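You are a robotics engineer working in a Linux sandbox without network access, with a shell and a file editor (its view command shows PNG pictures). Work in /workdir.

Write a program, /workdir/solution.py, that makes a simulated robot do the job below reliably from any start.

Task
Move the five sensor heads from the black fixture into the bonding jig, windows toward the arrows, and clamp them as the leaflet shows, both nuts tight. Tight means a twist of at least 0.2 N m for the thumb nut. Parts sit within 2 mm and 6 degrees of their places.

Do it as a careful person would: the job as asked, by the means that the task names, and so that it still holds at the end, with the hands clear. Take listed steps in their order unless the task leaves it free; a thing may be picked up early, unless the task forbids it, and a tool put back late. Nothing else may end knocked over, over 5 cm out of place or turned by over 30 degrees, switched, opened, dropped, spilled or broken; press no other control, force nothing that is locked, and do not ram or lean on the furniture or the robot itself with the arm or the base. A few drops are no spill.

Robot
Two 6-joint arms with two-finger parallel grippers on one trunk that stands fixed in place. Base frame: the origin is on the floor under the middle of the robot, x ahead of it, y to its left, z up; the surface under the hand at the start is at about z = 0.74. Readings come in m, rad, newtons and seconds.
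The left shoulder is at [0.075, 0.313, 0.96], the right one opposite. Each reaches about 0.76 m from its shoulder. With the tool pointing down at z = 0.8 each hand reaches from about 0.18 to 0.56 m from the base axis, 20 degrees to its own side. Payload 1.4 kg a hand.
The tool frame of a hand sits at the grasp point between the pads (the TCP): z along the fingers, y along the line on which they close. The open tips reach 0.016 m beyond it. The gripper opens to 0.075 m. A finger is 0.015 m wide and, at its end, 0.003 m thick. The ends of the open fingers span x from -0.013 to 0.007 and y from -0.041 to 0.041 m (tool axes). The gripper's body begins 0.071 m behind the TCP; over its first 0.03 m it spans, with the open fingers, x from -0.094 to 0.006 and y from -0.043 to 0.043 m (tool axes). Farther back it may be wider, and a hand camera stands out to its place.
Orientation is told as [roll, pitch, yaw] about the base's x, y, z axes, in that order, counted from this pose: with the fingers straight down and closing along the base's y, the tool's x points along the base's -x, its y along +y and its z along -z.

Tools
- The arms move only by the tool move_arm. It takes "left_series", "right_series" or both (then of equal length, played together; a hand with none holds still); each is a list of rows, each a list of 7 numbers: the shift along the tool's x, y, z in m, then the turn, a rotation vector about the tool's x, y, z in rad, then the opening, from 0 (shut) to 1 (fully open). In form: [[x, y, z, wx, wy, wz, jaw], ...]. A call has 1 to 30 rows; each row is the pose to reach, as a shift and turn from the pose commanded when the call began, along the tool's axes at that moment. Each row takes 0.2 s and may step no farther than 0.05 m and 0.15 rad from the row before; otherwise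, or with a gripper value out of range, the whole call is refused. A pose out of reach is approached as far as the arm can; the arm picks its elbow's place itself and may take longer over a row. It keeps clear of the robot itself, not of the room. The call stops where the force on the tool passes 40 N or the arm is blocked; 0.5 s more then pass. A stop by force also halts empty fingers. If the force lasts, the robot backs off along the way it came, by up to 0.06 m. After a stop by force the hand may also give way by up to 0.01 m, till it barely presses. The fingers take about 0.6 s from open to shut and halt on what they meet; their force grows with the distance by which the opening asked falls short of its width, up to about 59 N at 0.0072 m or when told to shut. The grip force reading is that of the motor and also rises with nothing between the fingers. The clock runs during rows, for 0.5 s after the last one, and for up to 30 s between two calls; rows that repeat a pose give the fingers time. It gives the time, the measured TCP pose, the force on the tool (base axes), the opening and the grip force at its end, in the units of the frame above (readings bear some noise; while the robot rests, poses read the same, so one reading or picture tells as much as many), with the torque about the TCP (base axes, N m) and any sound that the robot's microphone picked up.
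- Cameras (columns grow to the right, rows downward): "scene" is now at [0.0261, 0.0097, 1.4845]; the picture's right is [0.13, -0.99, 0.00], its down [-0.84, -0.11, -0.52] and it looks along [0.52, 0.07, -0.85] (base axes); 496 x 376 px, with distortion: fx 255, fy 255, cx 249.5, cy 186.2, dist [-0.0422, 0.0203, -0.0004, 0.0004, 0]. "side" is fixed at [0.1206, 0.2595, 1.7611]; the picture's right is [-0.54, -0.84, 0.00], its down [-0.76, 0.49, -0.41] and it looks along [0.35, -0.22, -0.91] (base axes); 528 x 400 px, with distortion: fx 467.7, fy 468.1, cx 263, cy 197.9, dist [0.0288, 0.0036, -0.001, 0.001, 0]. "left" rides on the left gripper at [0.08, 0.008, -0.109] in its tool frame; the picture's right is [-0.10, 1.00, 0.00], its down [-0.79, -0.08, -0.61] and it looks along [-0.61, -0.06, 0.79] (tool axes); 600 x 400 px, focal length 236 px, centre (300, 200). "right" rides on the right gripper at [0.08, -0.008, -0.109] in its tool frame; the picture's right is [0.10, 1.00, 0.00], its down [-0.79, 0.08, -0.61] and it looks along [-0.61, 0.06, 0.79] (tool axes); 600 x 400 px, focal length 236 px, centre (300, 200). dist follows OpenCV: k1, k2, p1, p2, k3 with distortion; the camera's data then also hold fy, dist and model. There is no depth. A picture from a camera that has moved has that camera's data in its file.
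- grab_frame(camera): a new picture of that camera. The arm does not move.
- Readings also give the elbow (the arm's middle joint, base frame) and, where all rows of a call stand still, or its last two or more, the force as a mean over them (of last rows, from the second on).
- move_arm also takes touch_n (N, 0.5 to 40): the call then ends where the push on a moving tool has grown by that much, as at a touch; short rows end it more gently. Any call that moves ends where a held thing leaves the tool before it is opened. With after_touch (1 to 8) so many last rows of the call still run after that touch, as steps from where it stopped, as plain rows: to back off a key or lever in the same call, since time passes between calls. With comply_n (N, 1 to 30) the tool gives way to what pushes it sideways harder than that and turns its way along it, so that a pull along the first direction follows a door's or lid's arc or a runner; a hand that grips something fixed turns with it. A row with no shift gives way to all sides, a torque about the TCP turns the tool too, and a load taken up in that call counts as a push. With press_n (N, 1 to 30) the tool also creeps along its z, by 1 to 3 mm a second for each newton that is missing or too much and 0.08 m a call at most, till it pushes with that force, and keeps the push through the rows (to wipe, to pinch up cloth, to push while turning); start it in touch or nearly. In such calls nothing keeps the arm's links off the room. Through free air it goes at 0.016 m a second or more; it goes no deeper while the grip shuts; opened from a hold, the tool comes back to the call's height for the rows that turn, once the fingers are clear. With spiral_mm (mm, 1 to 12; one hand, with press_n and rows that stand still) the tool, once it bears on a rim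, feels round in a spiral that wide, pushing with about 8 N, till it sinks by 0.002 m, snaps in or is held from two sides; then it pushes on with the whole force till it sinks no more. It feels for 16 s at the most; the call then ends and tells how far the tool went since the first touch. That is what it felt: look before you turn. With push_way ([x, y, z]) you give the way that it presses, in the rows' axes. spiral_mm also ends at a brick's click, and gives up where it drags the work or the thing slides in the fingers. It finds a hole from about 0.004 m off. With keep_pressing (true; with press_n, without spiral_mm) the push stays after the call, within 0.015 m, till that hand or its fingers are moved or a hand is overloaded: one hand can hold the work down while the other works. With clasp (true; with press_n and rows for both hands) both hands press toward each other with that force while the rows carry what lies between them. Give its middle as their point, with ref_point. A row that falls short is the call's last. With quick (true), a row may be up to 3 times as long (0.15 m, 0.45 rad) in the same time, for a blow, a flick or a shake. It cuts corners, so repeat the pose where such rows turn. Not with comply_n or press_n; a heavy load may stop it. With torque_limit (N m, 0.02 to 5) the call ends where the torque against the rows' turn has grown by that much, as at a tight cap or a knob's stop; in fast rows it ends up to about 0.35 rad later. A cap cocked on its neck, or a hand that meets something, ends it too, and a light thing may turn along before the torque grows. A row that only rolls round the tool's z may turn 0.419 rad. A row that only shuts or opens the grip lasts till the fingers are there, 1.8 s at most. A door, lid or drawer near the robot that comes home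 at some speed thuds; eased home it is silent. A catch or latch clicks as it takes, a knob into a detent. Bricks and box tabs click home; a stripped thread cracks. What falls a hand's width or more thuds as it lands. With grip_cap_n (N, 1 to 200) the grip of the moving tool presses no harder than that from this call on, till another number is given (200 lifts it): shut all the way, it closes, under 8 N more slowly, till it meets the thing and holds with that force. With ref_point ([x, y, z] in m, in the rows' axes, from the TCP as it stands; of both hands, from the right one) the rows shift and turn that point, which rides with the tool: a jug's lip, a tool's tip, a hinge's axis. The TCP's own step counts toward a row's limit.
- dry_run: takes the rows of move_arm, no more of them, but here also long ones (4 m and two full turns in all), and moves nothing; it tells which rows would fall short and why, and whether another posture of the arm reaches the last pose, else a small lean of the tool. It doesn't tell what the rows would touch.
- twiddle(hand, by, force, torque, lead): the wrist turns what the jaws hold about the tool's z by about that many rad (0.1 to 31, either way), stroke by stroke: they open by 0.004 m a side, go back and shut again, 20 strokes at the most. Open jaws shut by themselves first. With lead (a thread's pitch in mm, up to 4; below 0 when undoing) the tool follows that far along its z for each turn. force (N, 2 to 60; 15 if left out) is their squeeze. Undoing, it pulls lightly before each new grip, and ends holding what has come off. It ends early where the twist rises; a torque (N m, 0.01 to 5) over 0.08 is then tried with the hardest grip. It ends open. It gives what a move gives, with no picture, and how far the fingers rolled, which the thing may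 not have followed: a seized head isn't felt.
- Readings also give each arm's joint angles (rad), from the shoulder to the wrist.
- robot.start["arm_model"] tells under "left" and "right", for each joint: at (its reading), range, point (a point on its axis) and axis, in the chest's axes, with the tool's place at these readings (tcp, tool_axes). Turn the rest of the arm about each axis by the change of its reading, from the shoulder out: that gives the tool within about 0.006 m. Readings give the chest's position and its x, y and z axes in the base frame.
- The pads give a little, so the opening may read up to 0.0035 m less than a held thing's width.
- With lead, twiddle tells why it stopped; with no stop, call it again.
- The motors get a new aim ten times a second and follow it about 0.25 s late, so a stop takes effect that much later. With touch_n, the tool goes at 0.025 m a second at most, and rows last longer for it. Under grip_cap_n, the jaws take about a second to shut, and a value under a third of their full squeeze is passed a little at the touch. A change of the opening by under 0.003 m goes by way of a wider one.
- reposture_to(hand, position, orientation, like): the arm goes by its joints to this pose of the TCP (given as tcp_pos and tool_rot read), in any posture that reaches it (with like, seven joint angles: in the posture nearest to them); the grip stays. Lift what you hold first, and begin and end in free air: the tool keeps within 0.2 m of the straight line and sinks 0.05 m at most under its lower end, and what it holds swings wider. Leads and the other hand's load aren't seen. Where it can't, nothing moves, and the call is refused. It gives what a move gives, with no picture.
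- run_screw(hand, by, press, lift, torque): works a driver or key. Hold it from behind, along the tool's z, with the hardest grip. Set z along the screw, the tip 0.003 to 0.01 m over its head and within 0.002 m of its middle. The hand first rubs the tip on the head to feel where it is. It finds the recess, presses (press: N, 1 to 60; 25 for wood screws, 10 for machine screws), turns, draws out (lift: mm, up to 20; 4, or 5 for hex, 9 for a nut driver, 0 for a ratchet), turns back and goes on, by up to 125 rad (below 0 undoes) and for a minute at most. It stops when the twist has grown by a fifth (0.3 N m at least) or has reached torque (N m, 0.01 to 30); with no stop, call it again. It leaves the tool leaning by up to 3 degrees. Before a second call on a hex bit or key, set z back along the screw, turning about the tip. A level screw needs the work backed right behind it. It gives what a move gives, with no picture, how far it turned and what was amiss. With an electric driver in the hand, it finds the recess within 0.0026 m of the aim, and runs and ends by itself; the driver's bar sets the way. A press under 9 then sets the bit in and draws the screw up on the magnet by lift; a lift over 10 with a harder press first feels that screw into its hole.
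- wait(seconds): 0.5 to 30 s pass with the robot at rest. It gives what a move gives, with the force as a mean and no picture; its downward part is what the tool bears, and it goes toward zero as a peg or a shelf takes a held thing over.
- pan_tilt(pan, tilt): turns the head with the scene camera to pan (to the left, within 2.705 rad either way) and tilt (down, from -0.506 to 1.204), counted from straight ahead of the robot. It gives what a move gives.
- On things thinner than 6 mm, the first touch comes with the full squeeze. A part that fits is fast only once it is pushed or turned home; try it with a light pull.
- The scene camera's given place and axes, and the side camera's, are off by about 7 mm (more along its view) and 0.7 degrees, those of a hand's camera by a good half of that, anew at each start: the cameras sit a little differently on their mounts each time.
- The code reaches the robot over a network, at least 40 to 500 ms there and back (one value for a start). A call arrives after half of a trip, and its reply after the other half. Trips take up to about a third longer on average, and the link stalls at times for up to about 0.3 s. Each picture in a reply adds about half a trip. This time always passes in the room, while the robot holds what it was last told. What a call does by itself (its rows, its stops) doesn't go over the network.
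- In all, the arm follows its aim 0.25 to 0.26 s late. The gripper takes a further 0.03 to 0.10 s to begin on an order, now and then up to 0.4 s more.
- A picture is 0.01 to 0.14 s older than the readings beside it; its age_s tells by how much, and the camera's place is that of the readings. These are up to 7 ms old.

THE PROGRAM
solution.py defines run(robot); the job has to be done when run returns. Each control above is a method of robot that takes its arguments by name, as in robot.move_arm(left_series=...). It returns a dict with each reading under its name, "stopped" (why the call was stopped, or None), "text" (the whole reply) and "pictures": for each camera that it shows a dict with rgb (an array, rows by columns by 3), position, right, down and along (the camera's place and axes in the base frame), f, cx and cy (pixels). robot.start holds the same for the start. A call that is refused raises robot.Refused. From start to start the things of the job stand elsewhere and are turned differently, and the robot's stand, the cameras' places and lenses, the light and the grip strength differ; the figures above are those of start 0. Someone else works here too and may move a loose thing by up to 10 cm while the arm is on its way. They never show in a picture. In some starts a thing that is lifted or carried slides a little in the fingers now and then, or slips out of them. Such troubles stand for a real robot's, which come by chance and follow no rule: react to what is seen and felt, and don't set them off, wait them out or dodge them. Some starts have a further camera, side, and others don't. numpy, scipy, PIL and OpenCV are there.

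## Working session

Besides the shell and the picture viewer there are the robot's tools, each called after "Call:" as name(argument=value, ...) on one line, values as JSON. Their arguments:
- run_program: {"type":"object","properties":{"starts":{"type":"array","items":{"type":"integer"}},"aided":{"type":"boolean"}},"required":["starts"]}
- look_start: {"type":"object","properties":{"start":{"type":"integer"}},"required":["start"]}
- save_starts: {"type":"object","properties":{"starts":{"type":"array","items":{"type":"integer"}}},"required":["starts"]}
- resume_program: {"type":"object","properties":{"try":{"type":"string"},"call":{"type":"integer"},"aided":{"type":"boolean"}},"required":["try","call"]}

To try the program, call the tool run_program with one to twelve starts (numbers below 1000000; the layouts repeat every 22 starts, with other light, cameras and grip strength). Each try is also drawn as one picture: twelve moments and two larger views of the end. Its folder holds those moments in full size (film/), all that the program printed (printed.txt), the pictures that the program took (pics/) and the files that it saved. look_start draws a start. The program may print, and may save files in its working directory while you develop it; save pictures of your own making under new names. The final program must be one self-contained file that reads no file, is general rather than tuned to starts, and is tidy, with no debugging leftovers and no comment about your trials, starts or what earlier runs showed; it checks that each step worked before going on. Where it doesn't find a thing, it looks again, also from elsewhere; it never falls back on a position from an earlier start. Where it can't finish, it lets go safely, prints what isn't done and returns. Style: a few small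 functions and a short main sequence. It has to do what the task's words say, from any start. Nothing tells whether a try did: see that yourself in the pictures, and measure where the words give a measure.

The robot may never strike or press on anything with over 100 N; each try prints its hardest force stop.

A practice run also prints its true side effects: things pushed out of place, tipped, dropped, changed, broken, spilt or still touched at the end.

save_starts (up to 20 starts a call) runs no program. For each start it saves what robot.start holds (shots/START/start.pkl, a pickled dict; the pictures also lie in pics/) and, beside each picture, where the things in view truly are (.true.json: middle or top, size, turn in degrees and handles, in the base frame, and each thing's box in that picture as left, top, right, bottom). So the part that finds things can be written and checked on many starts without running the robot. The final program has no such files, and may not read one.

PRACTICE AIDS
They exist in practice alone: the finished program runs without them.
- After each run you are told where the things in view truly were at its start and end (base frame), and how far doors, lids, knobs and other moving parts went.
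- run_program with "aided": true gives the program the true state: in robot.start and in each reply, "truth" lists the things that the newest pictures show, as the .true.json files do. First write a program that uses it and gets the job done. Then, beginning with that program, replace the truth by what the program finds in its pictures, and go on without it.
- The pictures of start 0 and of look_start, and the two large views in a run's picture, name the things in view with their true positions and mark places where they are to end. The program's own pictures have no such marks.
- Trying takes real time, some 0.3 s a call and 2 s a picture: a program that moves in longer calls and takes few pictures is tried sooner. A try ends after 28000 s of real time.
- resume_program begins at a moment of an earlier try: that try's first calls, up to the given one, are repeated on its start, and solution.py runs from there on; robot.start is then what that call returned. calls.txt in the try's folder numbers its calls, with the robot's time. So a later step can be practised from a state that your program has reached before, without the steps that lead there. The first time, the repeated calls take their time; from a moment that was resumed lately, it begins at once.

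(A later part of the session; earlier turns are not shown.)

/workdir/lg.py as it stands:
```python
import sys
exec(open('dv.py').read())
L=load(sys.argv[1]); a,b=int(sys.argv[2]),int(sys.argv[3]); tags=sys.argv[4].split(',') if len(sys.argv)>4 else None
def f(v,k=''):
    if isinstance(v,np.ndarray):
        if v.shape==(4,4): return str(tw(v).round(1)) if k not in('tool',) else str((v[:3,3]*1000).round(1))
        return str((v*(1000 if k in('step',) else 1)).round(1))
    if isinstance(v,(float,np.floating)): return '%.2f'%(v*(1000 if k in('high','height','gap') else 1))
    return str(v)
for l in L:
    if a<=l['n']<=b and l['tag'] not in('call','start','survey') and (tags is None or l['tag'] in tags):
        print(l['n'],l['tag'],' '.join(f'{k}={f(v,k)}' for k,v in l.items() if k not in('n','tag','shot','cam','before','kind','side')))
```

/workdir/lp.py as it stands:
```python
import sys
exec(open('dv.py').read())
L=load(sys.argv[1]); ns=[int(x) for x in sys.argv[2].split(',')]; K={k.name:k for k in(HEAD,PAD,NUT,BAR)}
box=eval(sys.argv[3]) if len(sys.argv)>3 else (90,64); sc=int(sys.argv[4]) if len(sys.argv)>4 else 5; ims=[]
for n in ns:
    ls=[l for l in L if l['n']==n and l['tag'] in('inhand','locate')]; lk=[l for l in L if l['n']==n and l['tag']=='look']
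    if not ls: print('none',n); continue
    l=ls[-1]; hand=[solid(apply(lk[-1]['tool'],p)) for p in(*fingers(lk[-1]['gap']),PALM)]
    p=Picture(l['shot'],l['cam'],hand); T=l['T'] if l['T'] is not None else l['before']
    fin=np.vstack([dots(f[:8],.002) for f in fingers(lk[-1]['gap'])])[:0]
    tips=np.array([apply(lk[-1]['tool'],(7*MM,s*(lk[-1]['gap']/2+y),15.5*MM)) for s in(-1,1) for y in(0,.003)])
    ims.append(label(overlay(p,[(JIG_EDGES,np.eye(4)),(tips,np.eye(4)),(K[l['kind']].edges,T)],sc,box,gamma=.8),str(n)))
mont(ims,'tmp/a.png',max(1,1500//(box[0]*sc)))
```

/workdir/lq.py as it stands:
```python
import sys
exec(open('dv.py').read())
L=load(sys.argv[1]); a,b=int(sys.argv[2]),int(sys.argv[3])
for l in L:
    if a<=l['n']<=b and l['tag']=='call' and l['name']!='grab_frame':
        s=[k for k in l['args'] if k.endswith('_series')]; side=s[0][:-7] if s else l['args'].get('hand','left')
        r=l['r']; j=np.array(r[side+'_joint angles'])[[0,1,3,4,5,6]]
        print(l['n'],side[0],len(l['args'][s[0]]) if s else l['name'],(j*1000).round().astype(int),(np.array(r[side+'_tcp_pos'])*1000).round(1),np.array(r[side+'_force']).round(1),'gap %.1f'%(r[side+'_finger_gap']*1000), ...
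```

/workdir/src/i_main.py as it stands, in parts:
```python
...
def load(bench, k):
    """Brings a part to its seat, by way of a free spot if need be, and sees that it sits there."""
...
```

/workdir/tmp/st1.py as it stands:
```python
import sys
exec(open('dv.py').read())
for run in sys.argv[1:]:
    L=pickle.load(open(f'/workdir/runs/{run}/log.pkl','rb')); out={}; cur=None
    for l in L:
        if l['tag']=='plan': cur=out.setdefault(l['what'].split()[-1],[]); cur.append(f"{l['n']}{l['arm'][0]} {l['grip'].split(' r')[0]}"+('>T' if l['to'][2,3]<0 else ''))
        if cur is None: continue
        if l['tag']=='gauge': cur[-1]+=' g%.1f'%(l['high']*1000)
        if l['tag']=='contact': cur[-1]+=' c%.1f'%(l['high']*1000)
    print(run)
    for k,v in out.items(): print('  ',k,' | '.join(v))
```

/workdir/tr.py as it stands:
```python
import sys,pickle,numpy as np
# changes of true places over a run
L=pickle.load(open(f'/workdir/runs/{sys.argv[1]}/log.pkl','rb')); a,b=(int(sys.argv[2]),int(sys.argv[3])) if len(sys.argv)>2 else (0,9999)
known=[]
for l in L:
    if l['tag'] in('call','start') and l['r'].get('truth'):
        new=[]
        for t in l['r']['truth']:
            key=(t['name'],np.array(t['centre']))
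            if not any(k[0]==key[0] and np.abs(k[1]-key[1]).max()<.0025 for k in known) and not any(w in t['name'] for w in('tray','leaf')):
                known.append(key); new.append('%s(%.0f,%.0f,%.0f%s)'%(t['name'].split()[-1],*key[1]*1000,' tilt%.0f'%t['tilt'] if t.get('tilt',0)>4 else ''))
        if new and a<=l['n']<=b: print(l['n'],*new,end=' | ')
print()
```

Call:
run_program(starts=[23,25,26,30,31,33,34,36,37,40,41,43], aided=true)

```text
start 23: the program ran to its end; ended at 2164 s after 1123 calls; force stops 0; side effects: none; picture: runs/030_start23/film.png
truly, at the start (base frame, m): sensor head middle [0.57, 0.363, 0.779], turned -90.0 degrees; pressure pad middle [0.44, 0.002, 0.745], turned -19.0 degrees; sensor head middle [0.57, 0.324, 0.779], turned -90.0 degrees; pressure pad middle [0.704, -0.029, 0.745], turned -81.0 degrees; sensor head middle [0.57, 0.285, 0.779], turned -90.0 degrees; pressure pad middle [0.461, -0.247, 0.745], turned 63.0 degrees; sensor head middle [0.57, 0.246, 0.779], turned -90.0 degrees; pressure pad middle [0.545, -0.223, 0.749], turned 83.0 degrees; sensor head middle [0.57, 0.207, 0.779], turned -90.0 degrees; pressure pad middle [0.56, -0.366, 0.749], turned -46.0 degrees; clamp bar middle [0.648, 0.038, 0.745], turned -85.0 degrees; thumb nut middle [0.661, -0.126, 0.747], turned 128.0 degrees; thumb nut middle [0.384, -0.114, 0.747], turned -159.0 degrees; kitting tray middle [0.575, -0.321, 0.744], turned -92.0 degrees
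truly, at the end (base frame, m): sensor head middle [0.55, 0.072, 0.761], turned 0.0 degrees; pressure pad middle [0.55, -0.071, 0.767], turned 0.0 degrees; sensor head middle [0.55, 0.036, 0.761], turned 0.0 degrees; pressure pad middle [0.55, -0.036, 0.767], turned 180.0 degrees; sensor head middle [0.55, 0.0, 0.761], turned 0.0 degrees; pressure pad middle [0.55, 0.036, 0.767], turned 0.0 degrees; sensor head middle [0.55, -0.036, 0.761], turned 0.0 degrees; pressure pad middle [0.55, 0.0, 0.767], turned 0.0 degrees; sensor head middle [0.55, -0.072, 0.761], turned 0.0 degrees; pressure pad middle [0.55, 0.073, 0.767], turned 0.0 degrees; clamp bar middle [0.549, 0.001, 0.779], turned -90.0 degrees; thumb nut middle [0.55, 0.108, 0.791], turned 149.0 degrees; thumb nut middle [0.55, -0.108, 0.791], turned 151.0 degrees
T 350 MISPLACED 4 [-0.31  0.28  0.91] -3
Done: five sensor heads are clamped in the jig, and both nuts are tight.

start 25: the program ran to its end; ended at 2044 s after 1063 calls; force stops 0; side effects: none; picture: runs/030_start25/film.png
truly, at the start (base frame, m): sensor head middle [0.52, 0.363, 0.779], turned -90.0 degrees; pressure pad middle [0.376, -0.002, 0.745], turned 119.0 degrees; sensor head middle [0.52, 0.324, 0.779], turned -90.0 degrees; pressure pad middle [0.686, -0.162, 0.745], turned -143.0 degrees; sensor head middle [0.52, 0.285, 0.779], turned -90.0 degrees; pressure pad middle [0.319, -0.207, 0.745], turned 70.0 degrees; sensor head middle [0.52, 0.246, 0.779], turned -90.0 degrees; pressure pad middle [0.644, -0.191, 0.745], turned -83.0 degrees; sensor head middle [0.529, 0.174, 0.757], turned -177.0 degrees; pressure pad middle [0.348, -0.116, 0.745], turned 149.0 degrees; clamp bar middle [0.593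, -0.035, 0.745], turned -83.0 degrees; thumb nut middle [0.452, -0.261, 0.751], turned 59.0 degrees; thumb nut middle [0.526, -0.462, 0.747], turned -22.0 degrees; kitting tray middle [0.505, -0.305, 0.744], turned -90.0 degrees; leaflet middle [0.734, 0.103, 0.873], turned -91.0 degrees
truly, at the end (base frame, m): sensor head middle [0.5, 0.072, 0.761], turned 0.0 degrees; pressure pad middle [0.5, -0.036, 0.767], turned 0.0 degrees; sensor head middle [0.5, 0.036, 0.761], turned 0.0 degrees; pressure pad middle [0.5, 0.072, 0.767], turned 180.0 degrees; sensor head middle [0.5, 0.0, 0.761], turned 0.0 degrees; pressure pad middle [0.5, 0.0, 0.767], turned 0.0 degrees; sensor head middle [0.5, -0.036, 0.761], turned 0.0 degrees; pressure pad middle [0.5, 0.036, 0.767], turned 0.0 degrees; sensor head middle [0.5, -0.072, 0.761], turned 0.0 degrees; pressure pad middle [0.5, -0.072, 0.767], turned -180.0 degrees; clamp bar middle [0.499, 0.001, 0.779], turned -90.0 degrees; thumb nut middle [0.5, -0.108, 0.791], turned 53.0 degrees; thumb nut middle [0.5, 0.108, 0.791], turned 4.0 degrees
Done: five sensor heads are clamped in the jig, and both nuts are tight.

start 26: the program ran to its end; ended at 1773 s after 772 calls; force stops 0; side effects: none; picture: runs/030_start26/film.png
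truly, at the start (base frame, m): sensor head middle [0.52, 0.513, 0.779], turned -90.0 degrees; pressure pad middle [0.694, -0.198, 0.745], turned -131.0 degrees; sensor head middle [0.52, 0.474, 0.779], turned -90.0 degrees; pressure pad middle [0.403, 0.237, 0.745], turned 153.0 degrees; sensor head middle [0.52, 0.435, 0.779], turned -90.0 degrees; pressure pad middle [0.485, -0.132, 0.749], turned -157.0 degrees; sensor head middle [0.52, 0.396, 0.779], turned -90.0 degrees; pressure pad middle [0.462, -0.097, 0.749], turned -75.0 degrees; sensor head middle [0.52, 0.357, 0.779], turned -90.0 degrees; pressure pad middle [0.423, -0.06, 0.749], turned -151.0 degrees; clamp bar middle [0.579, 0.062, 0.745], turned -91.0 degrees; thumb nut middle [0.411, -0.013, 0.751], turned 110.0 degrees; thumb nut middle [0.355, -0.04, 0.751], turned 137.0 degrees; kitting tray middle [0.387, -0.073, 0.744], turned -57.0 degrees
truly, at the end (base frame, m): sensor head middle [0.5, 0.222, 0.761], turned 0.0 degrees; pressure pad middle [0.5, 0.223, 0.769], turned 0.0 degrees; sensor head middle [0.5, 0.186, 0.761], turned 0.0 degrees; pressure pad middle [0.5, 0.114, 0.767], turned 179.0 degrees; sensor head middle [0.5, 0.15, 0.761], turned 0.0 degrees; pressure pad middle [0.5, 0.186, 0.767], turned 180.0 degrees; sensor head middle [0.5, 0.114, 0.761], turned 0.0 degrees; pressure pad middle [0.5, 0.15, 0.767], turned -1.0 degrees; sensor head middle [0.5, 0.078, 0.761], turned 0.0 degrees; pressure pad middle [0.5, 0.078, 0.767], turned -180.0 degrees; clamp bar middle [0.579, 0.062, 0.745], turned -91.0 degrees; thumb nut middle [0.411, -0.013, 0.751], turned 110.0 degrees; thumb nut middle [0.355, -0.04, 0.751], turned 137.0 degrees
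T 552 MISPLACED 9 [-0.31  2.04  0.79] 12
T 562 the pressure pad is not where it was
T 567 the sensor head is not to be seen on the jig
T 593 no hand can take the sensor head where it lies
T 613 no sensor head is to be seen
T 633 no sensor head is to be seen
T 653 no sensor head is to be seen
T 673 no sensor head is to be seen
T 693 no sensor head is to be seen
T 713 no sensor head is to be seen
T 733 no sensor head is to be seen
T 753 no sensor head is to be seen
Not done (no sensor head comes to its seat): 1 x sensor head not in place; 1 x pressure pad not in place; 1 x clamp bar not in place; 2 x thumb nut not in place; the nuts are not both tight.

start 30: the program ran to its end; ended at 2751 s after 1215 calls; force stops 5, the hardest at 40 N; side effects: none; picture: runs/030_start30/film.png
truly, at the start (base frame, m): sensor head middle [0.57, 0.363, 0.779], turned -90.0 degrees; pressure pad middle [0.454, 0.044, 0.745], turned 177.0 degrees; sensor head middle [0.57, 0.324, 0.779], turned -90.0 degrees; pressure pad middle [0.45, -0.073, 0.745], turned 167.0 degrees; sensor head middle [0.57, 0.285, 0.779], turned -90.0 degrees; pressure pad middle [0.707, -0.119, 0.745], turned 0.0 degrees; sensor head middle [0.57, 0.246, 0.779], turned -90.0 degrees; pressure pad middle [0.374, -0.404, 0.745], turned 7.0 degrees; sensor head middle [0.57, 0.207, 0.779], turned -90.0 degrees; pressure pad middle [0.388, -0.151, 0.745], turned 178.0 degrees; clamp bar middle [0.632, 0.134, 0.745], turned -93.0 degrees; thumb nut middle [0.506, -0.301, 0.751], turned 40.0 degrees; thumb nut middle [0.711, -0.217, 0.747], turned -129.0 degrees; kitting tray middle [0.554, -0.278, 0.744], turned -93.0 degrees
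truly, at the end (base frame, m): sensor head middle [0.55, 0.072, 0.761], turned 0.0 degrees; pressure pad middle [0.55, -0.036, 0.767], turned -179.0 degrees; sensor head middle [0.55, 0.036, 0.761], turned 0.0 degrees; pressure pad middle [0.55, -0.072, 0.767], turned -180.0 degrees; sensor head middle [0.55, 0.0, 0.761], turned 0.0 degrees; pressure pad middle [0.713, -0.063, 0.745], turned 0.0 degrees; sensor head middle [0.55, -0.036, 0.761], turned 0.0 degrees; pressure pad middle [0.55, 0.037, 0.767], turned 0.0 degrees; sensor head middle [0.55, -0.072, 0.761], turned 0.0 degrees; pressure pad middle [0.55, 0.0, 0.767], turned 180.0 degrees; clamp bar middle [0.62, 0.102, 0.745], turned -91.0 degrees; thumb nut middle [0.506, -0.301, 0.751], turned 40.0 degrees; thumb nut middle [0.711, -0.217, 0.747], turned -129.0 degrees
T 62 the left arm stopped: stopped in row 13 (left hand): the held thing le
T 502 the pressure pad is not where it was
T 583 the pressure pad is not where it was
T 612 MISPLACED 8 [0.34 0.59 1.19] 0
T 660 the pressure pad is not where it was
T 699 the pressure pad is not where it was
T 738 the pressure pad is not where it was
T 777 the pressure pad is not where it was
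T 816 the pressure pad is not where it was
T 855 the pressure pad is not where it was
T 894 the pressure pad is not where it was
T 900 the left arm stopped: stopped in row 18 (left hand): the force on the 
T 970 the left arm stopped: stopped in row 18 (left hand): the force on the 
T 1030 the left arm stopped: stopped in row 18 (left hand): the force on the 
T 1091 the left arm stopped: stopped in row 17 (left hand): the force on the 
T 1121 the left arm stopped: stopped in row 18 (left hand): the force on the 
T 1147 no sensor head is to be seen
T 1170 no sensor head is to be seen
T 1193 no sensor head is to be seen
Not done (no sensor head comes to its seat): 1 x sensor head not in place; 1 x pressure pad not in place; 1 x clamp bar not in place; 2 x thumb nut not in place; the nuts are not both tight.

start 31: the program ran to its end; ended at 1472 s after 730 calls; force stops 0; side effects: none; picture: runs/030_start31/film.png
truly, at the start (base frame, m): sensor head middle [0.52, 0.413, 0.779], turned -90.0 degrees; pressure pad middle [0.597, 0.031, 0.745], turned 116.0 degrees; sensor head middle [0.52, 0.374, 0.779], turned -90.0 degrees; pressure pad middle [0.317, -0.273, 0.745], turned 116.0 degrees; sensor head middle [0.52, 0.335, 0.779], turned -90.0 degrees; pressure pad middle [0.619, -0.059, 0.745], turned 92.0 degrees; sensor head middle [0.52, 0.296, 0.779], turned -90.0 degrees; pressure pad middle [0.496, -0.206, 0.749], turned -166.0 degrees; sensor head middle [0.52, 0.257, 0.779], turned -90.0 degrees; pressure pad middle [0.575, -0.356, 0.749], turned -158.0 degrees; clamp bar middle [0.382, 0.133, 0.745], turned 85.0 degrees; thumb nut middle [0.527, -0.425, 0.749], turned 71.0 degrees; thumb nut middle [0.512, -0.254, 0.751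], turned 34.0 degrees; kitting tray middle [0.517, -0.292, 0.744], turned -84.0 degrees
truly, at the end (base frame, m): sensor head middle [0.5, 0.122, 0.761], turned 0.0 degrees; pressure pad middle [0.5, -0.022, 0.767], turned 180.0 degrees; sensor head middle [0.5, 0.086, 0.761], turned 0.0 degrees; pressure pad middle [0.5, 0.087, 0.767], turned -180.0 degrees; sensor head middle [0.5, 0.05, 0.761], turned 0.0 degrees; pressure pad middle [0.5, 0.014, 0.767], turned 180.0 degrees; sensor head middle [0.5, 0.014, 0.761], turned 0.0 degrees; pressure pad middle [0.5, 0.05, 0.767], turned 180.0 degrees; sensor head middle [0.5, -0.022, 0.761], turned 0.0 degrees; pressure pad middle [0.5, 0.122, 0.767], turned -180.0 degrees; clamp bar middle [0.5, 0.051, 0.779], turned 90.0 degrees; thumb nut middle [0.527, -0.425, 0.749], turned 71.0 degrees; thumb nut middle [0.5, -0.058, 0.797], turned 64.0 degrees
T 100 the fingers did not shut on the sensor head
T 666 the thumb nut is not where it was
T 673 the thumb nut is not where it was
T 681 the thumb nut is not where it was
T 689 the thumb nut is not where it was
T 700 the thumb nut is not where it was
T 707 the thumb nut is not where it was
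T 715 the thumb nut is not where it was
T 722 the thumb nut is not where it was
T 729 the thumb nut is not where it was
Not done (no thumb nut comes to its seat): 1 x thumb nut not in place; the nuts are not both tight.

start 33: the program ran to its end; ended at 2440 s after 1062 calls; force stops 0; side effects: none; picture: runs/030_start33/film.png
truly, at the start (base frame, m): sensor head middle [0.52, 0.413, 0.779], turned -90.0 degrees; pressure pad middle [0.385, 0.046, 0.745], turned 173.0 degrees; sensor head middle [0.52, 0.374, 0.779], turned -90.0 degrees; pressure pad middle [0.585, -0.031, 0.745], turned -141.0 degrees; sensor head middle [0.52, 0.335, 0.779], turned -90.0 degrees; pressure pad middle [0.404, -0.396, 0.745], turned 17.0 degrees; sensor head middle [0.52, 0.296, 0.779], turned -90.0 degrees; pressure pad middle [0.315, -0.064, 0.745], turned 102.0 degrees; sensor head middle [0.52, 0.257, 0.779], turned -90.0 degrees; pressure pad middle [0.659, -0.17, 0.745], turned -106.0 degrees; clamp bar middle [0.641, -0.011, 0.745], turned -84.0 degrees; thumb nut middle [0.537, -0.352, 0.751], turned 158.0 degrees; thumb nut middle [0.526, -0.409, 0.747], turned 161.0 degrees; kitting tray middle [0.505, -0.255, 0.744], turned -90.0 degrees
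truly, at the end (base frame, m): sensor head middle [0.5, 0.122, 0.761], turned 0.0 degrees; pressure pad middle [0.5, -0.022, 0.767], turned -179.0 degrees; sensor head middle [0.5, 0.086, 0.761], turned 0.0 degrees; pressure pad middle [0.5, 0.05, 0.767], turned -180.0 degrees; sensor head middle [0.5, 0.05, 0.761], turned 0.0 degrees; pressure pad middle [0.5, 0.122, 0.767], turned 0.0 degrees; sensor head middle [0.5, 0.014, 0.761], turned 0.0 degrees; pressure pad middle [0.5, 0.014, 0.767], turned -180.0 degrees; sensor head middle [0.5, -0.022, 0.761], turned 0.0 degrees; pressure pad middle [0.5, 0.087, 0.767], turned 0.0 degrees; clamp bar middle [0.5, 0.051, 0.779], turned -90.0 degrees; thumb nut middle [0.5, -0.058, 0.791], turned 159.0 degrees; thumb nut middle [0.5, 0.158, 0.791], turned -146.0 degrees
T 47 the clamp bar is not where it was
T 593 the left hand does not come to its aim
Done: five sensor heads are clamped in the jig, and both nuts are tight.

start 34: the program ran to its end; ended at 2515 s after 1259 calls; force stops 0; side effects: none; picture: runs/030_start34/film.png
truly, at the start (base frame, m): sensor head middle [0.52, 0.413, 0.779], turned -90.0 degrees; pressure pad middle [0.361, 0.028, 0.745], turned 15.0 degrees; sensor head middle [0.52, 0.374, 0.779], turned -90.0 degrees; pressure pad middle [0.582, -0.062, 0.745], turned -137.0 degrees; sensor head middle [0.52, 0.335, 0.779], turned -90.0 degrees; pressure pad middle [0.575, -0.346, 0.749], turned -150.0 degrees; sensor head middle [0.52, 0.296, 0.779], turned -90.0 degrees; pressure pad middle [0.673, -0.153, 0.745], turned -138.0 degrees; sensor head middle [0.52, 0.257, 0.779], turned -90.0 degrees; pressure pad middle [0.365, -0.083, 0.745], turned 21.0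 degrees; clamp bar middle [0.631, 0.018, 0.745], turned -87.0 degrees; thumb nut middle [0.304, -0.155, 0.747], turned 136.0 degrees; thumb nut middle [0.463, -0.437, 0.747], turned -81.0 degrees; kitting tray middle [0.526, -0.263, 0.744], turned -90.0 degrees
truly, at the end (base frame, m): sensor head middle [0.5, 0.122, 0.761], turned 0.0 degrees; pressure pad middle [0.5, -0.022, 0.767], turned 0.0 degrees; sensor head middle [0.5, 0.086, 0.761], turned 0.0 degrees; pressure pad middle [0.5, 0.05, 0.767], turned -180.0 degrees; sensor head middle [0.5, 0.05, 0.761], turned 0.0 degrees; pressure pad middle [0.5, 0.123, 0.767], turned -180.0 degrees; sensor head middle [0.5, 0.014, 0.761], turned 0.0 degrees; pressure pad middle [0.5, 0.087, 0.767], turned -180.0 degrees; sensor head middle [0.5, -0.022, 0.761], turned 0.0 degrees; pressure pad middle [0.5, 0.014, 0.767], turned 0.0 degrees; clamp bar middle [0.5, 0.051, 0.779], turned -90.0 degrees; thumb nut middle [0.5, -0.058, 0.791], turned 99.0 degrees; thumb nut middle [0.5, 0.158, 0.791], turned -34.0 degrees
T 164 the fingers did not shut on the sensor head
T 668 the left hand does not come to its aim
T 723 the left arm stopped: stopped in row 8 (left hand): the held thing lef
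T 850 the right arm stopped: stopped in row 4 (right hand): the held thing l
Done: five sensor heads are clamped in the jig, and both nuts are tight.

start 36: the program ran to its end; ended at 2328 s after 1012 calls; force stops 0; side effects: none; picture: runs/030_start36/film.png
truly, at the start (base frame, m): sensor head middle [0.52, 0.413, 0.779], turned -90.0 degrees; pressure pad middle [0.527, -0.187, 0.749], turned -62.0 degrees; sensor head middle [0.52, 0.374, 0.779], turned -90.0 degrees; pressure pad middle [0.506, -0.352, 0.749], turned -15.0 degrees; sensor head middle [0.52, 0.335, 0.779], turned -90.0 degrees; pressure pad middle [0.368, -0.022, 0.745], turned 137.0 degrees; sensor head middle [0.52, 0.296, 0.779], turned -90.0 degrees; pressure pad middle [0.602, -0.439, 0.745], turned 164.0 degrees; sensor head middle [0.52, 0.257, 0.779], turned -90.0 degrees; pressure pad middle [0.35, -0.32, 0.745], turned 9.0 degrees; clamp bar middle [0.641, 0.107, 0.745], turned -80.0 degrees; thumb nut middle [0.369, 0.1, 0.747], turned 119.0 degrees; thumb nut middle [0.61, -0.077, 0.747], turned -38.0 degrees; kitting tray middle [0.505, -0.255, 0.744], turned -90.0 degrees
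truly, at the end (base frame, m): sensor head middle [0.5, 0.122, 0.761], turned 0.0 degrees; pressure pad middle [0.5, 0.014, 0.767], turned 0.0 degrees; sensor head middle [0.5, 0.086, 0.761], turned 0.0 degrees; pressure pad middle [0.5, 0.086, 0.767], turned 0.0 degrees; sensor head middle [0.5, 0.05, 0.761], turned 0.0 degrees; pressure pad middle [0.5, -0.022, 0.767], turned -180.0 degrees; sensor head middle [0.5, 0.014, 0.761], turned 0.0 degrees; pressure pad middle [0.5, 0.122, 0.767], turned -180.0 degrees; sensor head middle [0.5, -0.022, 0.761], turned 0.0 degrees; pressure pad middle [0.5, 0.05, 0.767], turned 0.0 degrees; clamp bar middle [0.5, 0.05, 0.779], turned -90.0 degrees; thumb nut middle [0.5, -0.058, 0.791], turned 74.0 degrees; thumb nut middle [0.5, 0.158, 0.791], turned -13.0 degrees
T 123 the fingers did not shut on the sensor head
Done: five sensor heads are clamped in the jig, and both nuts are tight.

start 37: the program ran to its end; ended at 2445 s after 1078 calls; force stops 0; side effects: none; picture: runs/030_start37/film.png
truly, at the start (base frame, m): sensor head middle [0.57, 0.413, 0.779], turned -90.0 degrees; pressure pad middle [0.44, -0.444, 0.745], turned 139.0 degrees; sensor head middle [0.57, 0.374, 0.779], turned -90.0 degrees; pressure pad middle [0.549, -0.364, 0.749], turned 7.0 degrees; sensor head middle [0.57, 0.335, 0.779], turned -90.0 degrees; pressure pad middle [0.416, -0.26, 0.745], turned 54.0 degrees; sensor head middle [0.57, 0.296, 0.779], turned -90.0 degrees; pressure pad middle [0.402, -0.117, 0.745], turned 119.0 degrees; sensor head middle [0.57, 0.257, 0.779], turned -90.0 degrees; pressure pad middle [0.413, -0.01, 0.745], turned -166.0 degrees; clamp bar middle [0.428, 0.233, 0.745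], turned 55.0 degrees; thumb nut middle [0.658, 0.014, 0.747], turned 16.0 degrees; thumb nut middle [0.707, -0.264, 0.747], turned 114.0 degrees; kitting tray middle [0.555, -0.255, 0.744], turned -90.0 degrees
truly, at the end (base frame, m): sensor head middle [0.55, 0.122, 0.761], turned 0.0 degrees; pressure pad middle [0.55, 0.122, 0.767], turned 0.0 degrees; sensor head middle [0.55, 0.086, 0.761], turned 0.0 degrees; pressure pad middle [0.55, 0.086, 0.767], turned 180.0 degrees; sensor head middle [0.55, 0.05, 0.761], turned 0.0 degrees; pressure pad middle [0.55, 0.05, 0.767], turned 0.0 degrees; sensor head middle [0.55, 0.014, 0.761], turned 0.0 degrees; pressure pad middle [0.55, 0.014, 0.767], turned -180.0 degrees; sensor head middle [0.55, -0.022, 0.761], turned 0.0 degrees; pressure pad middle [0.55, -0.022, 0.767], turned 180.0 degrees; clamp bar middle [0.55, 0.051, 0.779], turned -90.0 degrees; thumb nut middle [0.55, -0.058, 0.791], turned -31.0 degrees; thumb nut middle [0.55, 0.158, 0.791], turned 153.0 degrees
T 87 the fingers did not shut on the sensor head
Done: five sensor heads are clamped in the jig, and both nuts are tight.

start 40: the program ran to its end; ended at 1548 s after 663 calls; force stops 0; side effects: none; picture: runs/030_start40/film.png
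truly, at the start (base frame, m): sensor head middle [0.52, 0.363, 0.779], turned -90.0 degrees; pressure pad middle [0.365, 0.04, 0.745], turned 176.0 degrees; sensor head middle [0.52, 0.324, 0.779], turned -90.0 degrees; pressure pad middle [0.317, -0.356, 0.745], turned -83.0 degrees; sensor head middle [0.52, 0.285, 0.779], turned -90.0 degrees; pressure pad middle [0.381, -0.093, 0.745], turned -91.0 degrees; sensor head middle [0.52, 0.246, 0.779], turned -90.0 degrees; pressure pad middle [0.543, -0.327, 0.749], turned 49.0 degrees; sensor head middle [0.52, 0.207, 0.779], turned -90.0 degrees; pressure pad middle [0.362, -0.309, 0.745], turned 152.0 degrees; clamp bar middle [0.633, 0.095, 0.745], turned 77.0 degrees; thumb nut middle [0.654, -0.194, 0.747], turned -31.0 degrees; thumb nut middle [0.394, -0.038, 0.747], turned 74.0 degrees; kitting tray middle [0.525, -0.325, 0.744], turned -88.0 degrees
truly, at the end (base frame, m): sensor head middle [0.5, 0.072, 0.761], turned 0.0 degrees; pressure pad middle [0.5, -0.036, 0.767], turned -180.0 degrees; sensor head middle [0.5, 0.036, 0.761], turned 0.0 degrees; pressure pad middle [0.317, -0.356, 0.745], turned -83.0 degrees; sensor head middle [0.5, 0.0, 0.761], turned 0.0 degrees; pressure pad middle [0.5, -0.072, 0.767], turned -180.0 degrees; sensor head middle [0.5, -0.036, 0.761], turned 0.0 degrees; pressure pad middle [0.543, -0.327, 0.749], turned 49.0 degrees; sensor head middle [0.5, -0.072, 0.761], turned 0.0 degrees; pressure pad middle [0.401, 0.04, 0.745], turned -136.0 degrees; clamp bar middle [0.316, 0.04, 0.745], turned 89.0 degrees; thumb nut middle [0.654, -0.194, 0.747], turned -31.0 degrees; thumb nut middle [0.394, -0.038, 0.747], turned 74.0 degrees
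T 347 the pressure pad is not to be seen on the jig
T 423 the pressure pad does not go into its seat
T 430 the sensor head is not to be seen on the jig
T 460 the sensor head is not to be seen on the jig
T 487 no sensor head is to be seen
T 512 no sensor head is to be seen
T 538 no sensor head is to be seen
T 563 no sensor head is to be seen
T 588 no sensor head is to be seen
T 613 no sensor head is to be seen
T 639 no sensor head is to be seen
Not done (no sensor head comes to its seat): 1 x sensor head not in place; 4 x pressure pad not in place; 1 x clamp bar not in place; 2 x thumb nut not in place; the nuts are not both tight.

start 41: the program ran to its end; ended at 2281 s after 1103 calls; force stops 0; side effects: none; picture: runs/030_start41/film.png
truly, at the start (base frame, m): sensor head middle [0.52, 0.363, 0.779], turned -90.0 degrees; pressure pad middle [0.652, -0.391, 0.745], turned -35.0 degrees; sensor head middle [0.52, 0.324, 0.779], turned -90.0 degrees; pressure pad middle [0.396, -0.319, 0.745], turned 177.0 degrees; sensor head middle [0.52, 0.285, 0.779], turned -90.0 degrees; pressure pad middle [0.411, 0.049, 0.745], turned 45.0 degrees; sensor head middle [0.52, 0.246, 0.779], turned -90.0 degrees; pressure pad middle [0.354, -0.023, 0.745], turned -36.0 degrees; sensor head middle [0.52, 0.207, 0.779], turned -90.0 degrees; pressure pad middle [0.49, -0.337, 0.749], turned -122.0 degrees; clamp bar middle [0.639, -0.109, 0.745], turned 87.0 degrees; thumb nut middle [0.313, -0.221, 0.747], turned -15.0 degrees; thumb nut middle [0.292, -0.282, 0.747], turned -18.0 degrees; kitting tray middle [0.505, -0.305, 0.744], turned -90.0 degrees
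truly, at the end (base frame, m): sensor head middle [0.5, 0.072, 0.761], turned 0.0 degrees; pressure pad middle [0.5, 0.072, 0.767], turned 0.0 degrees; sensor head middle [0.5, 0.036, 0.761], turned 0.0 degrees; pressure pad middle [0.5, 0.0, 0.767], turned -180.0 degrees; sensor head middle [0.5, 0.0, 0.761], turned 0.0 degrees; pressure pad middle [0.5, -0.036, 0.767], turned 0.0 degrees; sensor head middle [0.5, -0.036, 0.761], turned 0.0 degrees; pressure pad middle [0.5, -0.072, 0.767], turned 0.0 degrees; sensor head middle [0.5, -0.072, 0.761], turned 0.0 degrees; pressure pad middle [0.5, 0.036, 0.767], turned 180.0 degrees; clamp bar middle [0.5, -0.001, 0.779], turned 90.0 degrees; thumb nut middle [0.5, -0.108, 0.791], turned -28.0 degrees; thumb nut middle [0.5, 0.108, 0.791], turned 90.0 degrees
Done: five sensor heads are clamped in the jig, and both nuts are tight.

start 43: the program ran to its end; ended at 2917 s after 1408 calls; force stops 1, the hardest at 40 N; side effects: none; picture: runs/030_start43/film.png
truly, at the start (base frame, m): sensor head middle [0.52, 0.413, 0.779], turned -90.0 degrees; pressure pad middle [0.39, 0.041, 0.745], turned -79.0 degrees; sensor head middle [0.52, 0.374, 0.779], turned -90.0 degrees; pressure pad middle [0.35, -0.308, 0.745], turned -68.0 degrees; sensor head middle [0.52, 0.335, 0.779], turned -90.0 degrees; pressure pad middle [0.504, -0.251, 0.749], turned -156.0 degrees; sensor head middle [0.52, 0.296, 0.779], turned -90.0 degrees; pressure pad middle [0.407, -0.377, 0.745], turned 51.0 degrees; sensor head middle [0.52, 0.257, 0.779], turned -90.0 degrees; pressure pad middle [0.35, -0.37, 0.745], turned -83.0 degrees; clamp bar middle [0.607, 0.102, 0.745], turned -94.0 degrees; thumb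 nut middle [0.721, -0.189, 0.747], turned -104.0 degrees; thumb nut middle [0.298, -0.022, 0.747], turned -160.0 degrees; kitting tray middle [0.532, -0.281, 0.744], turned -90.0 degrees
truly, at the end (base frame, m): sensor head middle [0.5, 0.122, 0.761], turned 0.0 degrees; pressure pad middle [0.5, -0.022, 0.767], turned 180.0 degrees; sensor head middle [0.5, 0.086, 0.761], turned 0.0 degrees; pressure pad middle [0.5, 0.05, 0.767], turned 0.0 degrees; sensor head middle [0.5, 0.05, 0.761], turned 0.0 degrees; pressure pad middle [0.5, 0.014, 0.767], turned -180.0 degrees; sensor head middle [0.5, 0.014, 0.761], turned 0.0 degrees; pressure pad middle [0.5, 0.122, 0.767], turned 0.0 degrees; sensor head middle [0.5, -0.022, 0.761], turned 0.0 degrees; pressure pad middle [0.5, 0.086, 0.767], turned 0.0 degrees; clamp bar middle [0.5, 0.051, 0.779], turned -90.0 degrees; thumb nut middle [0.5, 0.158, 0.791], turned -63.0 degrees; thumb nut middle [0.5, -0.058, 0.791], turned 157.0 degrees
T 204 the fingers did not shut on the sensor head
T 209 the right arm stopped: stopped in row 14 (right hand): the force on th
T 350 the fingers did not shut on the sensor head
T 404 the fingers did not shut on the sensor head
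T 657 the pressure pad is not where it was
T 906 the left hand does not come to its aim
Done: five sensor heads are clamped in the jig, and both nuts are tight.
```

```bash
cd /workdir; ls runs | tail -13; python3 tmp/st1.py $(ls runs | grep ^030) | cut -c1-330
```

```text
029_start5
030_start23
030_start25
030_start26
030_start30
030_start31
030_start33
030_start34
030_start36
030_start37
030_start40
030_start41
030_start43
030_start23
   pad 40r y90 l50>T | 395r y0 l25 g-0.0 c-0.2 | 432r y0 l25 g-0.6 c-0.1 | 473r y0 l30 g0.2 c-0.2 | 521r y0 l35 g-1.2 c-0.0 | 565r y0 l20>T | 588l y0 l20 g-0.3 c-0.0
   bar 66l y0 l35>T | 657l y0 l35 c-0.2
   head 86l y0 l20>T | 105r y0 l25 g-1.4 c-0.1 | 153l y0 l20>T | 171r y0 l25 g-0.8 c-0.1 | 210l y0 l30 g1.5 c1.2 c2.0 c0.1 | 253l y0 l25 g0.2 c-0.0 | 292l y0 l20 g0.6 c0.0 | 358l y0 l25 g-0.2 c0.3
   nut 703r y0 l20 g-0.6 c0.0 | 741r y0 l40>T | 765l y0 l20 g-0.9 c0.2
030_start25
   bar 42l y0 l35>T | 549r y0 l20 c-0.1 c-0.3 c-1.3
   head 67r y270 l50>T | 90r y0 l20 g-1.0 c0.0 | 132l y0 l30 g-0.2 c-0.0 | 175l y0 l25 g-0.2 c-0.1 | 213l y0 l20 g-0.8 c-0.1 | 250l y0 l15 g-0.9 c-0.1
   pad 294r y0 l20 g-0.6 c0.1 | 331r y0 l20 g-0.5 c-0.1 | 380r y0 l20 g1.0 c-0.9 | 421r y90 l35 g-0.5 c0.5 | 461r y0 l45>T | 485l y0 l20 g0.5 c-0.4
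   nut 620r y0 l20 g-0.1 c-0.0 | 663r y0 l35 g-1.4 c4.8 c4.8 c3.6 c0.2 c-0.0
030_start26
   head 43l y0 l20 g-0.7 c-0.2 | 86l y0 l15 g-2.2 g0.0 c-0.1 | 130l y0 l15 g-0.6 c-0.0 | 168l y0 l5 g-0.6 c-0.0 | 205l y90 l20 g-0.5 c-0.1
   pad 243l y0 l25 g-0.5 c0.2 | 286l y0 l20 g-0.3 c0.1 | 322l y0 l25 g1.6 c3.6 c3.4 c3.5 c3.4 c3.5 c3.3 g-0.7 c4.1 c-0.4 | 423r y0 l20>T | 443l y0 l20 g-0.5 c0.2 | 480r y0 l45>T | 500l y0 l20 g-1.2 c0.1 | 560l y0 l20
030_start30
   bar 45l y0 l30>T
   head 77l y0 l20>T | 100r y0 l25 g-0.5 c-0.1 | 138l y0 l20>T | 162r y0 l25 g-0.3 c-0.1 | 203l y0 l35 g0.0 c0.2 | 244l y0 l30 g-0.4 c0.0 | 291l y0 l15>T | 327l y0 l25 g0.4 c-0.0 | 931l y0 l25 g-0.5 c-0.0 | 1001l y0 l25 g-0.4 c-0.0 | 1061l y0 l25 g-0.4 c0.0
   pad 368r y0 l25 g-0.3 c-0.3 | 415r y0 l25 g-0.6 c-0.3 | 461r y0 l30 g0.1 c-0.0 | 500r y0 l45>T | 536r y0 l35 g-0.3 c-0.2 | 620l y0 l30 g0.8 c0.1
030_start31
   head 51l y0 l25 g-0.4 c0.1 | 90l y0 l20 | 114l y0 l20 g-0.9 c-0.0 | 159l y0 l20 g-1.4 c0.0 | 201l y0 l15 g-0.6 c-0.0 | 244l y0 l15 g-0.7 c-0.1
   pad 285l y0 l35 g-0.5 c0.2 | 325r y90 l35 g-0.7 c3.9 c4.0 c3.8 c3.8 c0.1 | 408r y0 l30 g-1.0 c-0.1 | 447r y0 l35 g-0.9 c-0.1 | 496r y0 l20>T | 515l y0 l20 g-1.2 c-0.1
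   bar 584l y0 l20 c-0.6
   nut 629r y0 l20 g-0.6 c-0.1 | 663r y0 l20>T | 670r y0 l20>T | 678r y0 l20>T | 686r y0 l20>T | 694r y0 l20>T | 704r y0 l20>T | 712r y0 l20>T | 719r y0 l20>T | 726r y0 l20>T
030_start33
   bar 42l y0 l35>T | 60l y0 l45>T | 548l y0 l20 | 631l y0 l20 c-1.1
   head 82l y0 l25 g-0.3 c-0.1 | 122l y0 l20 g-0.9 c-0.1 | 161l y0 l20 g-1.8 c-0.1 | 204l y0 l15 g-0.6 c-0.1 | 243l y0 l15 g-1.0 c-0.1
   pad 281l y0 l25 g0.4 c-0.6 | 320l y0 l20 g0.9 c-0.1 | 360r y0 l35 g0.2 c-0.3 | 404r y90 l40>T | 425l y0 l20 g-0.3 c-0.1 | 463r y0 l20>T | 483l y0 l20 g-0.8 c0.2
   nut 664r y0 l20 g1.4 c0.4 | 709r y0 l20>T | 732l y0 l20 g-0.4 c0.1
030_start34
   bar 45l y0 l50>T | 609l y0 l25 c16.0 | 705l y0 l25 | 756l y0 l25 c2.2
   head 68l y0 l30 g-0.9 c-0.2 | 112l y0 l25 g-1.0 c-0.1 | 154l y0 l20 | 184l y0 l20 g-1.7 c-0.2 | 228l y0 l15 g-0.4 c2.1 c-0.1 | 287l y0 l15 g-0.2 c-0.0
   pad 330r y0 l20 g-0.7 c0.1 | 375r y0 l25 g0.0 c-0.1 | 414r y0 l30 g0.1 c-0.3 | 465r y0 l40>T | 484l y0 l20 g-0.2 c-0.1 | 523r y0 l20>T | 543l y0 l20 g-0.8 c0.2
   nut 799r y0 l20 g-0.0 c0.2 | 840r y0 l20>T | 855r y0 l20>T | 876l y0 l20 g-0.3 c5.3 c0.5
030_start36
   bar 44l y0 l35>T | 555l y0 l20 c-0.8
   head 68l y0 l25 g-1.0 c-0.1 | 114l y0 l20 | 136l y0 l20 g-1.5 c-0.2 | 170l y0 l20 g-2.4 g-0.1 c-0.1 | 216l y0 l15 g-0.4 c-0.0 | 259l y0 l15 g-1.4 c0.2
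   pad 301r y0 l20 g0.7 c-0.2 | 345r y0 l25 g0.1 c0.3 | 387r y0 l30 g-0.6 c0.1 | 429r y0 l35 g0.0 c-0.4 | 474r y0 l25>T | 495l y0 l20 g-0.3 c-0.0
   nut 604r y0 l20 g-0.3 c0.0 | 655r y0 l35>T | 672l y0 l20 g-0.8 c0.1
030_start37
   nut 38l y0 l45>T | 657r y0 l25 g-1.0 c0.3 | 701r y0 l45>T | 722l y0 l20 g-0.4 c-0.7
   head 66l y0 l30 | 94l y0 l30 g-0.4 c0.6 | 144l y0 l25 g-0.8 c-0.0 | 185l y0 l25 g-1.0 c-0.0 | 225l y0 l20 g-0.7 c-0.4 | 268l y0 l15 g-1.5 c-0.3
   pad 310r y0 l25 g-0.2 c-0.1 | 348l y0 l25 g-0.1 c-0.9 | 391r y0 l35 g-1.2 c-0.3 | 426r y90 l20>T | 451l y0 l20 g-0.2 c-1.1 | 488r y0 l20>T | 508l y0 l20 g-0.4 c-1.1
   bar 569l y0 l25 c20.6 c20.6 c20.7 c-0.4
030_start40
   bar 43r y0 l50>T
   head 71l y0 l35 g0.1 c0.0 | 113l y0 l25 g-0.1 c0.1 | 148l y0 l20 g0.3 c0.1 | 190l y0 l20 g0.1 c0.1 | 221l y0 l20 g-1.1 c-0.2
   pad 260r y0 l20 g-0.8 c4.2 c0.2 | 307r y0 l20 g-0.1 c-1.3 | 381r y0 l20 g-1.5 c10.1 c10.2
030_start41
   bar 39r y0 l30>T | 510r y0 l20 c-1.8
   head 57l y0 l20>T | 79r y0 l20 g-0.1 c-0.1 | 116l y0 l30 g0.3 c-0.1 | 162l y0 l25 g-0.1 c-0.1 | 203l y0 l20 g-0.5 c-0.1 | 239l y0 l15 g-0.8 c-0.1
   pad 280r y0 l20 g-0.9 c0.1 | 318r y0 l20 g-0.7 c0.2 | 355r y0 l20 g-1.1 c-0.1 | 393r y0 l25 g0.2 c0.1 | 436r y0 l35 g-1.0 c-0.2
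   nut 552r y0 l15 g-0.3 c-0.1 | 595r y0 l35 g-0.9 c6.0 c6.0 c5.9 c5.5 c4.7 c3.4 g-0.2 c6.1 c5.6 c5.6 c0.6
030_start43
   bar 43l y0 l30>T | 854l y0 l20 | 943l y0 l20 c1.0
   head 68l y0 l25 g-0.7 c0.1 | 105l y0 l20 g-1.7 c-0.2 | 148l y0 l20 g-2.3 g-0.1 c0.1 | 195l y0 l20 | 231r y0 l20 g-0.3 c-0.1 | 262l y0 l20 g-0.2 c2.2 c2.2 c0.8 | 338l y0 l15 | 382l y0 l15 | 436l y0 l15 g0.1 c0.1
   pad 476r y0 l20 g-0.6 c-0.1 | 520r y0 l25 g-0.2 c-0.6 | 563r y0 l30 g-0.3 c-0.2 | 608r y0 l35 g-0.7 c-0.1 | 655r y0 l20>T | 692r y0 l20>T | 713l y0 l20 g-0.2 c4.3 c4.4 c4.3 c4.3 c4.3 c4.3 g0.1 c0.1
   nut 990r y0 l20 g-0.8 c0.1 | 1030r y0 l50>T | 1052l y0 l20 g-1.2 c0.1
```

```bash
cd /workdir; python3 lg.py 030_start26 505 600 plan,held,gauge,contact,seated,locate,skip,trouble,depth | cut -c1-150; python3 tr.py 030_start26 505 600
```

```text
505 locate T=[-217.   -79.3  -12.     0.     0.   -90.4] share=0.97
508 locate T=[-217.1  -79.4  -12.1    0.     0.   -90.4] share=0.96
508 depth high=0.16 miss=[-1.   0.3  0.5  0.6 -0.7  0. ]
509 held miss=[-1.1 -0.8  0.9  0.8 -0.6  0.1] fixed=False
518 gauge high=-1.21 miss=[-1.2  0.2 -1.2  0.  -0.2  0. ]
525 contact high=0.14 miss=[-0.7 -0.   0.1  0.1  2.   0.1] aim=(0, 0)
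529 locate T=[-0.1 73.8  9.8 -0.   0.  -0.6] share=0.65
531 locate T=[ 0.2 73.6  9.8 -0.   0.   0.2] share=0.59
531 seated what=pressure pad miss=[ 0.   1.7 -0. ] turn=0.21
534 locate T=[ -0.2 -71.7   9.5   0.   -0.   -0.2] share=0.93
536 locate T=[  0.  -71.7   9.5   0.   -0.    0.2] share=0.98
536 seated what=pressure pad miss=[-0.2  0.3 -0.1] turn=0.18
538 locate T=[ -0.1 -36.3   9.6   0.   -0.   -0.8] share=0.86
540 locate T=[ -0.1 -36.3   9.6   0.    0.   -0.7] share=0.96
540 seated what=pressure pad miss=[-0.1 -0.3 -0.1] turn=-0.68
542 locate T=[-0.2 -0.2  9.6  0.  -0.  -0.2] share=0.83
544 locate T=[-0.2 -0.2  9.6  0.   0.  -0.4] share=0.93
544 seated what=pressure pad miss=[-0.2 -0.2 -0.2] turn=-0.41
546 locate T=[-0.4 35.9  9.7  0.   0.  -0.6] share=0.80
548 locate T=[-0.4 35.9  9.7  0.   0.  -0.6] share=0.90
548 seated what=pressure pad miss=[-0.4 -0.1 -0.1] turn=-0.56
550 locate T=[-0.3 73.9  9.8 -0.   0.  -0.7] share=0.65
552 locate T=[ 0.3 73.6  9.8 -0.   0.   0.4] share=0.54
552 locate T=[ 0.8 74.2  9.8 -0.   0.  11.7] share=0.57
552 seated what=pressure pad miss=[-0.3  2.   0.8] turn=11.69
552 trouble why=MISPLACED 9 [-0.31  2.04  0.79] 12
558 locate T=[-0.4 73.6 10.6 -0.   0.   3.4] share=0.56
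560 locate T=[-0.5 73.  10.6 -0.   0.   3.3] share=0.59
560 plan what=pressure pad at=[-0.1 73.3 10.   0.   0.   3.3] arm=left grip=y0 l20 r0 a0 to=[ 0.  72.   9.8  0.   0.   0. ] cost=0.03
562 locate T=[ 0.4 74.1 10.  -0.  -0.   2.4] share=0.44
562 trouble why=the pressure pad is not where it was
564 locate T=[-1.  67.5  3.2  0.  -0.   2.1] share=0.29
564 locate T=[-3.2 86.6  3.2 -0.  -0.  12.3] share=0.57
567 locate T=[-5.2 82.8  3.2  0.  -0.  10.8] share=0.29
567 locate T=[ -12.    71.2    3.2    0.    -0.  -154.9] share=0.47
567 trouble why=the sensor head is not to be seen on the jig
570 locate T=[ -0.3 -71.6   9.7   0.   -0.    0.2] share=0.91
572 locate T=[ -0.2 -71.7   9.7   0.    0.    0.1] share=0.96
572 seated what=pressure pad miss=[-0.2  0.3 -0.2] turn=0.09
574 locate T=[ -0.1 -36.1   9.7   0.   -0.   -0.4] share=0.95
576 locate T=[ -0.1 -36.3   9.6   0.    0.   -0.7] share=0.96
576 seated what=pressure pad miss=[-0.  -0.2 -0.2] turn=-0.75
578 locate T=[-0.3 -0.2  9.6  0.  -0.  -0.4] share=0.78
580 locate T=[-0.2 -0.2  9.6  0.   0.  -0.4] share=0.88
580 seated what=pressure pad miss=[-0.3 -0.2 -0.1] turn=-0.39
582 locate T=[-0.4 35.9  9.7  0.   0.  -0.6] share=0.83
584 locate T=[-0.4 36.   9.7  0.   0.  -0.6] share=0.90
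584 seated what=pressure pad miss=[-0.4 -0.  -0.1] turn=-0.57
590 locate T=[-3.2 86.6  3.2 -0.  -0.  12.3] share=0.00
590 locate T=[-6.  80.7  3.2 -0.  -0.  -2.7] share=0.83
593 locate T=[-8.3 80.   3.2  0.  -0.  -5.5] share=0.58
593 skip why=no hand can take the sensor head where it lies
593 trouble why=no hand can take the sensor head where it lies
596 locate T=[ -0.2 -71.8   9.6   0.   -0.   -0.2] share=0.90
598 locate T=[ -0.1 -71.7   9.6   0.    0.    0.1] share=0.91
598 seated what=pressure pad miss=[-0.3  0.3 -0. ] turn=0.09
600 locate T=[ -0.1 -36.3   9.6   0.    0.   -0.4] share=0.94
510 pad(291,65,761) | 511 pad(449,129,828) | 512 pad(541,220,772) | 517 pad(534,222,758) | 519 pad(538,221,768) | 520 pad(506,220,785) | 524 pad(500,222,767) | 
```

```bash
cd /workdir; python3 lp.py 030_start26 525,529,531,558,560,562 '(100,70)' 5; python3 lq.py 030_start26 520 529; python3 - <<'E'
import pickle
L=pickle.load(open('/workdir/runs/030_start26/log.pkl','rb'))
for l in L:
    if l['tag']=='call' and 523<=l['n']<=531 and l['r'].get('truth'):
        print(l['n'],[(t['name'][-4:],t['centre'],t.get('tilt')) for t in l['r']['truth'] if abs(t['centre'][1]-.222)<.01 and abs(t['centre'][0]-.5)<.02])
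E
```

```text
520 l 7 [ 188  702 1621  476 1649  227] [503.3 218.8 796.7] [ 0.6 -0.3  1.9] gap 17.0 
522 l 2 [ 188  702 1621  476 1653  232] [503.5 219.2 797. ] [ 0.4 -0.3 -0.6] gap 17.0 
524 l 10 [ 188  744 1621  473 1653  232] [497.2 220.4 779.6] [-1.8 -0.2  3.1] gap 17.0 
526 l 8 [ 188  742 1621  473 1653  232] [497.6 220.4 780.4] [ 1.  0. -1.] gap 28.2 
527 l 8 [ 187  702 1621  471 1653  232] [504.5 219.5 797.1] [ 3.5 -0.8 -2. ] gap 28.2 
528 l 17 [ 234  965 1084 1028 1543 -476] [509.6 208.7 807.9] [0.1 0.1 1.3] gap 74.9 
523 [('head', [0.5, 0.222, 0.761], 0), (' pad', [0.506, 0.221, 0.784], 2)]
524 [('head', [0.5, 0.222, 0.761], 1), (' pad', [0.5, 0.222, 0.767], 1)]
525 [('head', [0.5, 0.222, 0.761], 1), (' pad', [0.5, 0.222, 0.767], 1)]
526 [('head', [0.5, 0.222, 0.761], 0), (' pad', [0.5, 0.223, 0.769], 12)]
527 [('head', [0.5, 0.222, 0.761], 0), (' pad', [0.5, 0.223, 0.769], 12)]
528 [('head', [0.5, 0.222, 0.761], 0), (' pad', [0.5, 0.223, 0.769], 12)]
529 [('head', [0.5, 0.222, 0.761], 0), (' pad', [0.5, 0.223, 0.769], 12)]
530 [('head', [0.5, 0.222, 0.761], 0), (' pad', [0.5, 0.223, 0.769], 12)]
531 [('head', [0.5, 0.222, 0.761], 0), (' pad', [0.5, 0.223, 0.769], 12)]
```

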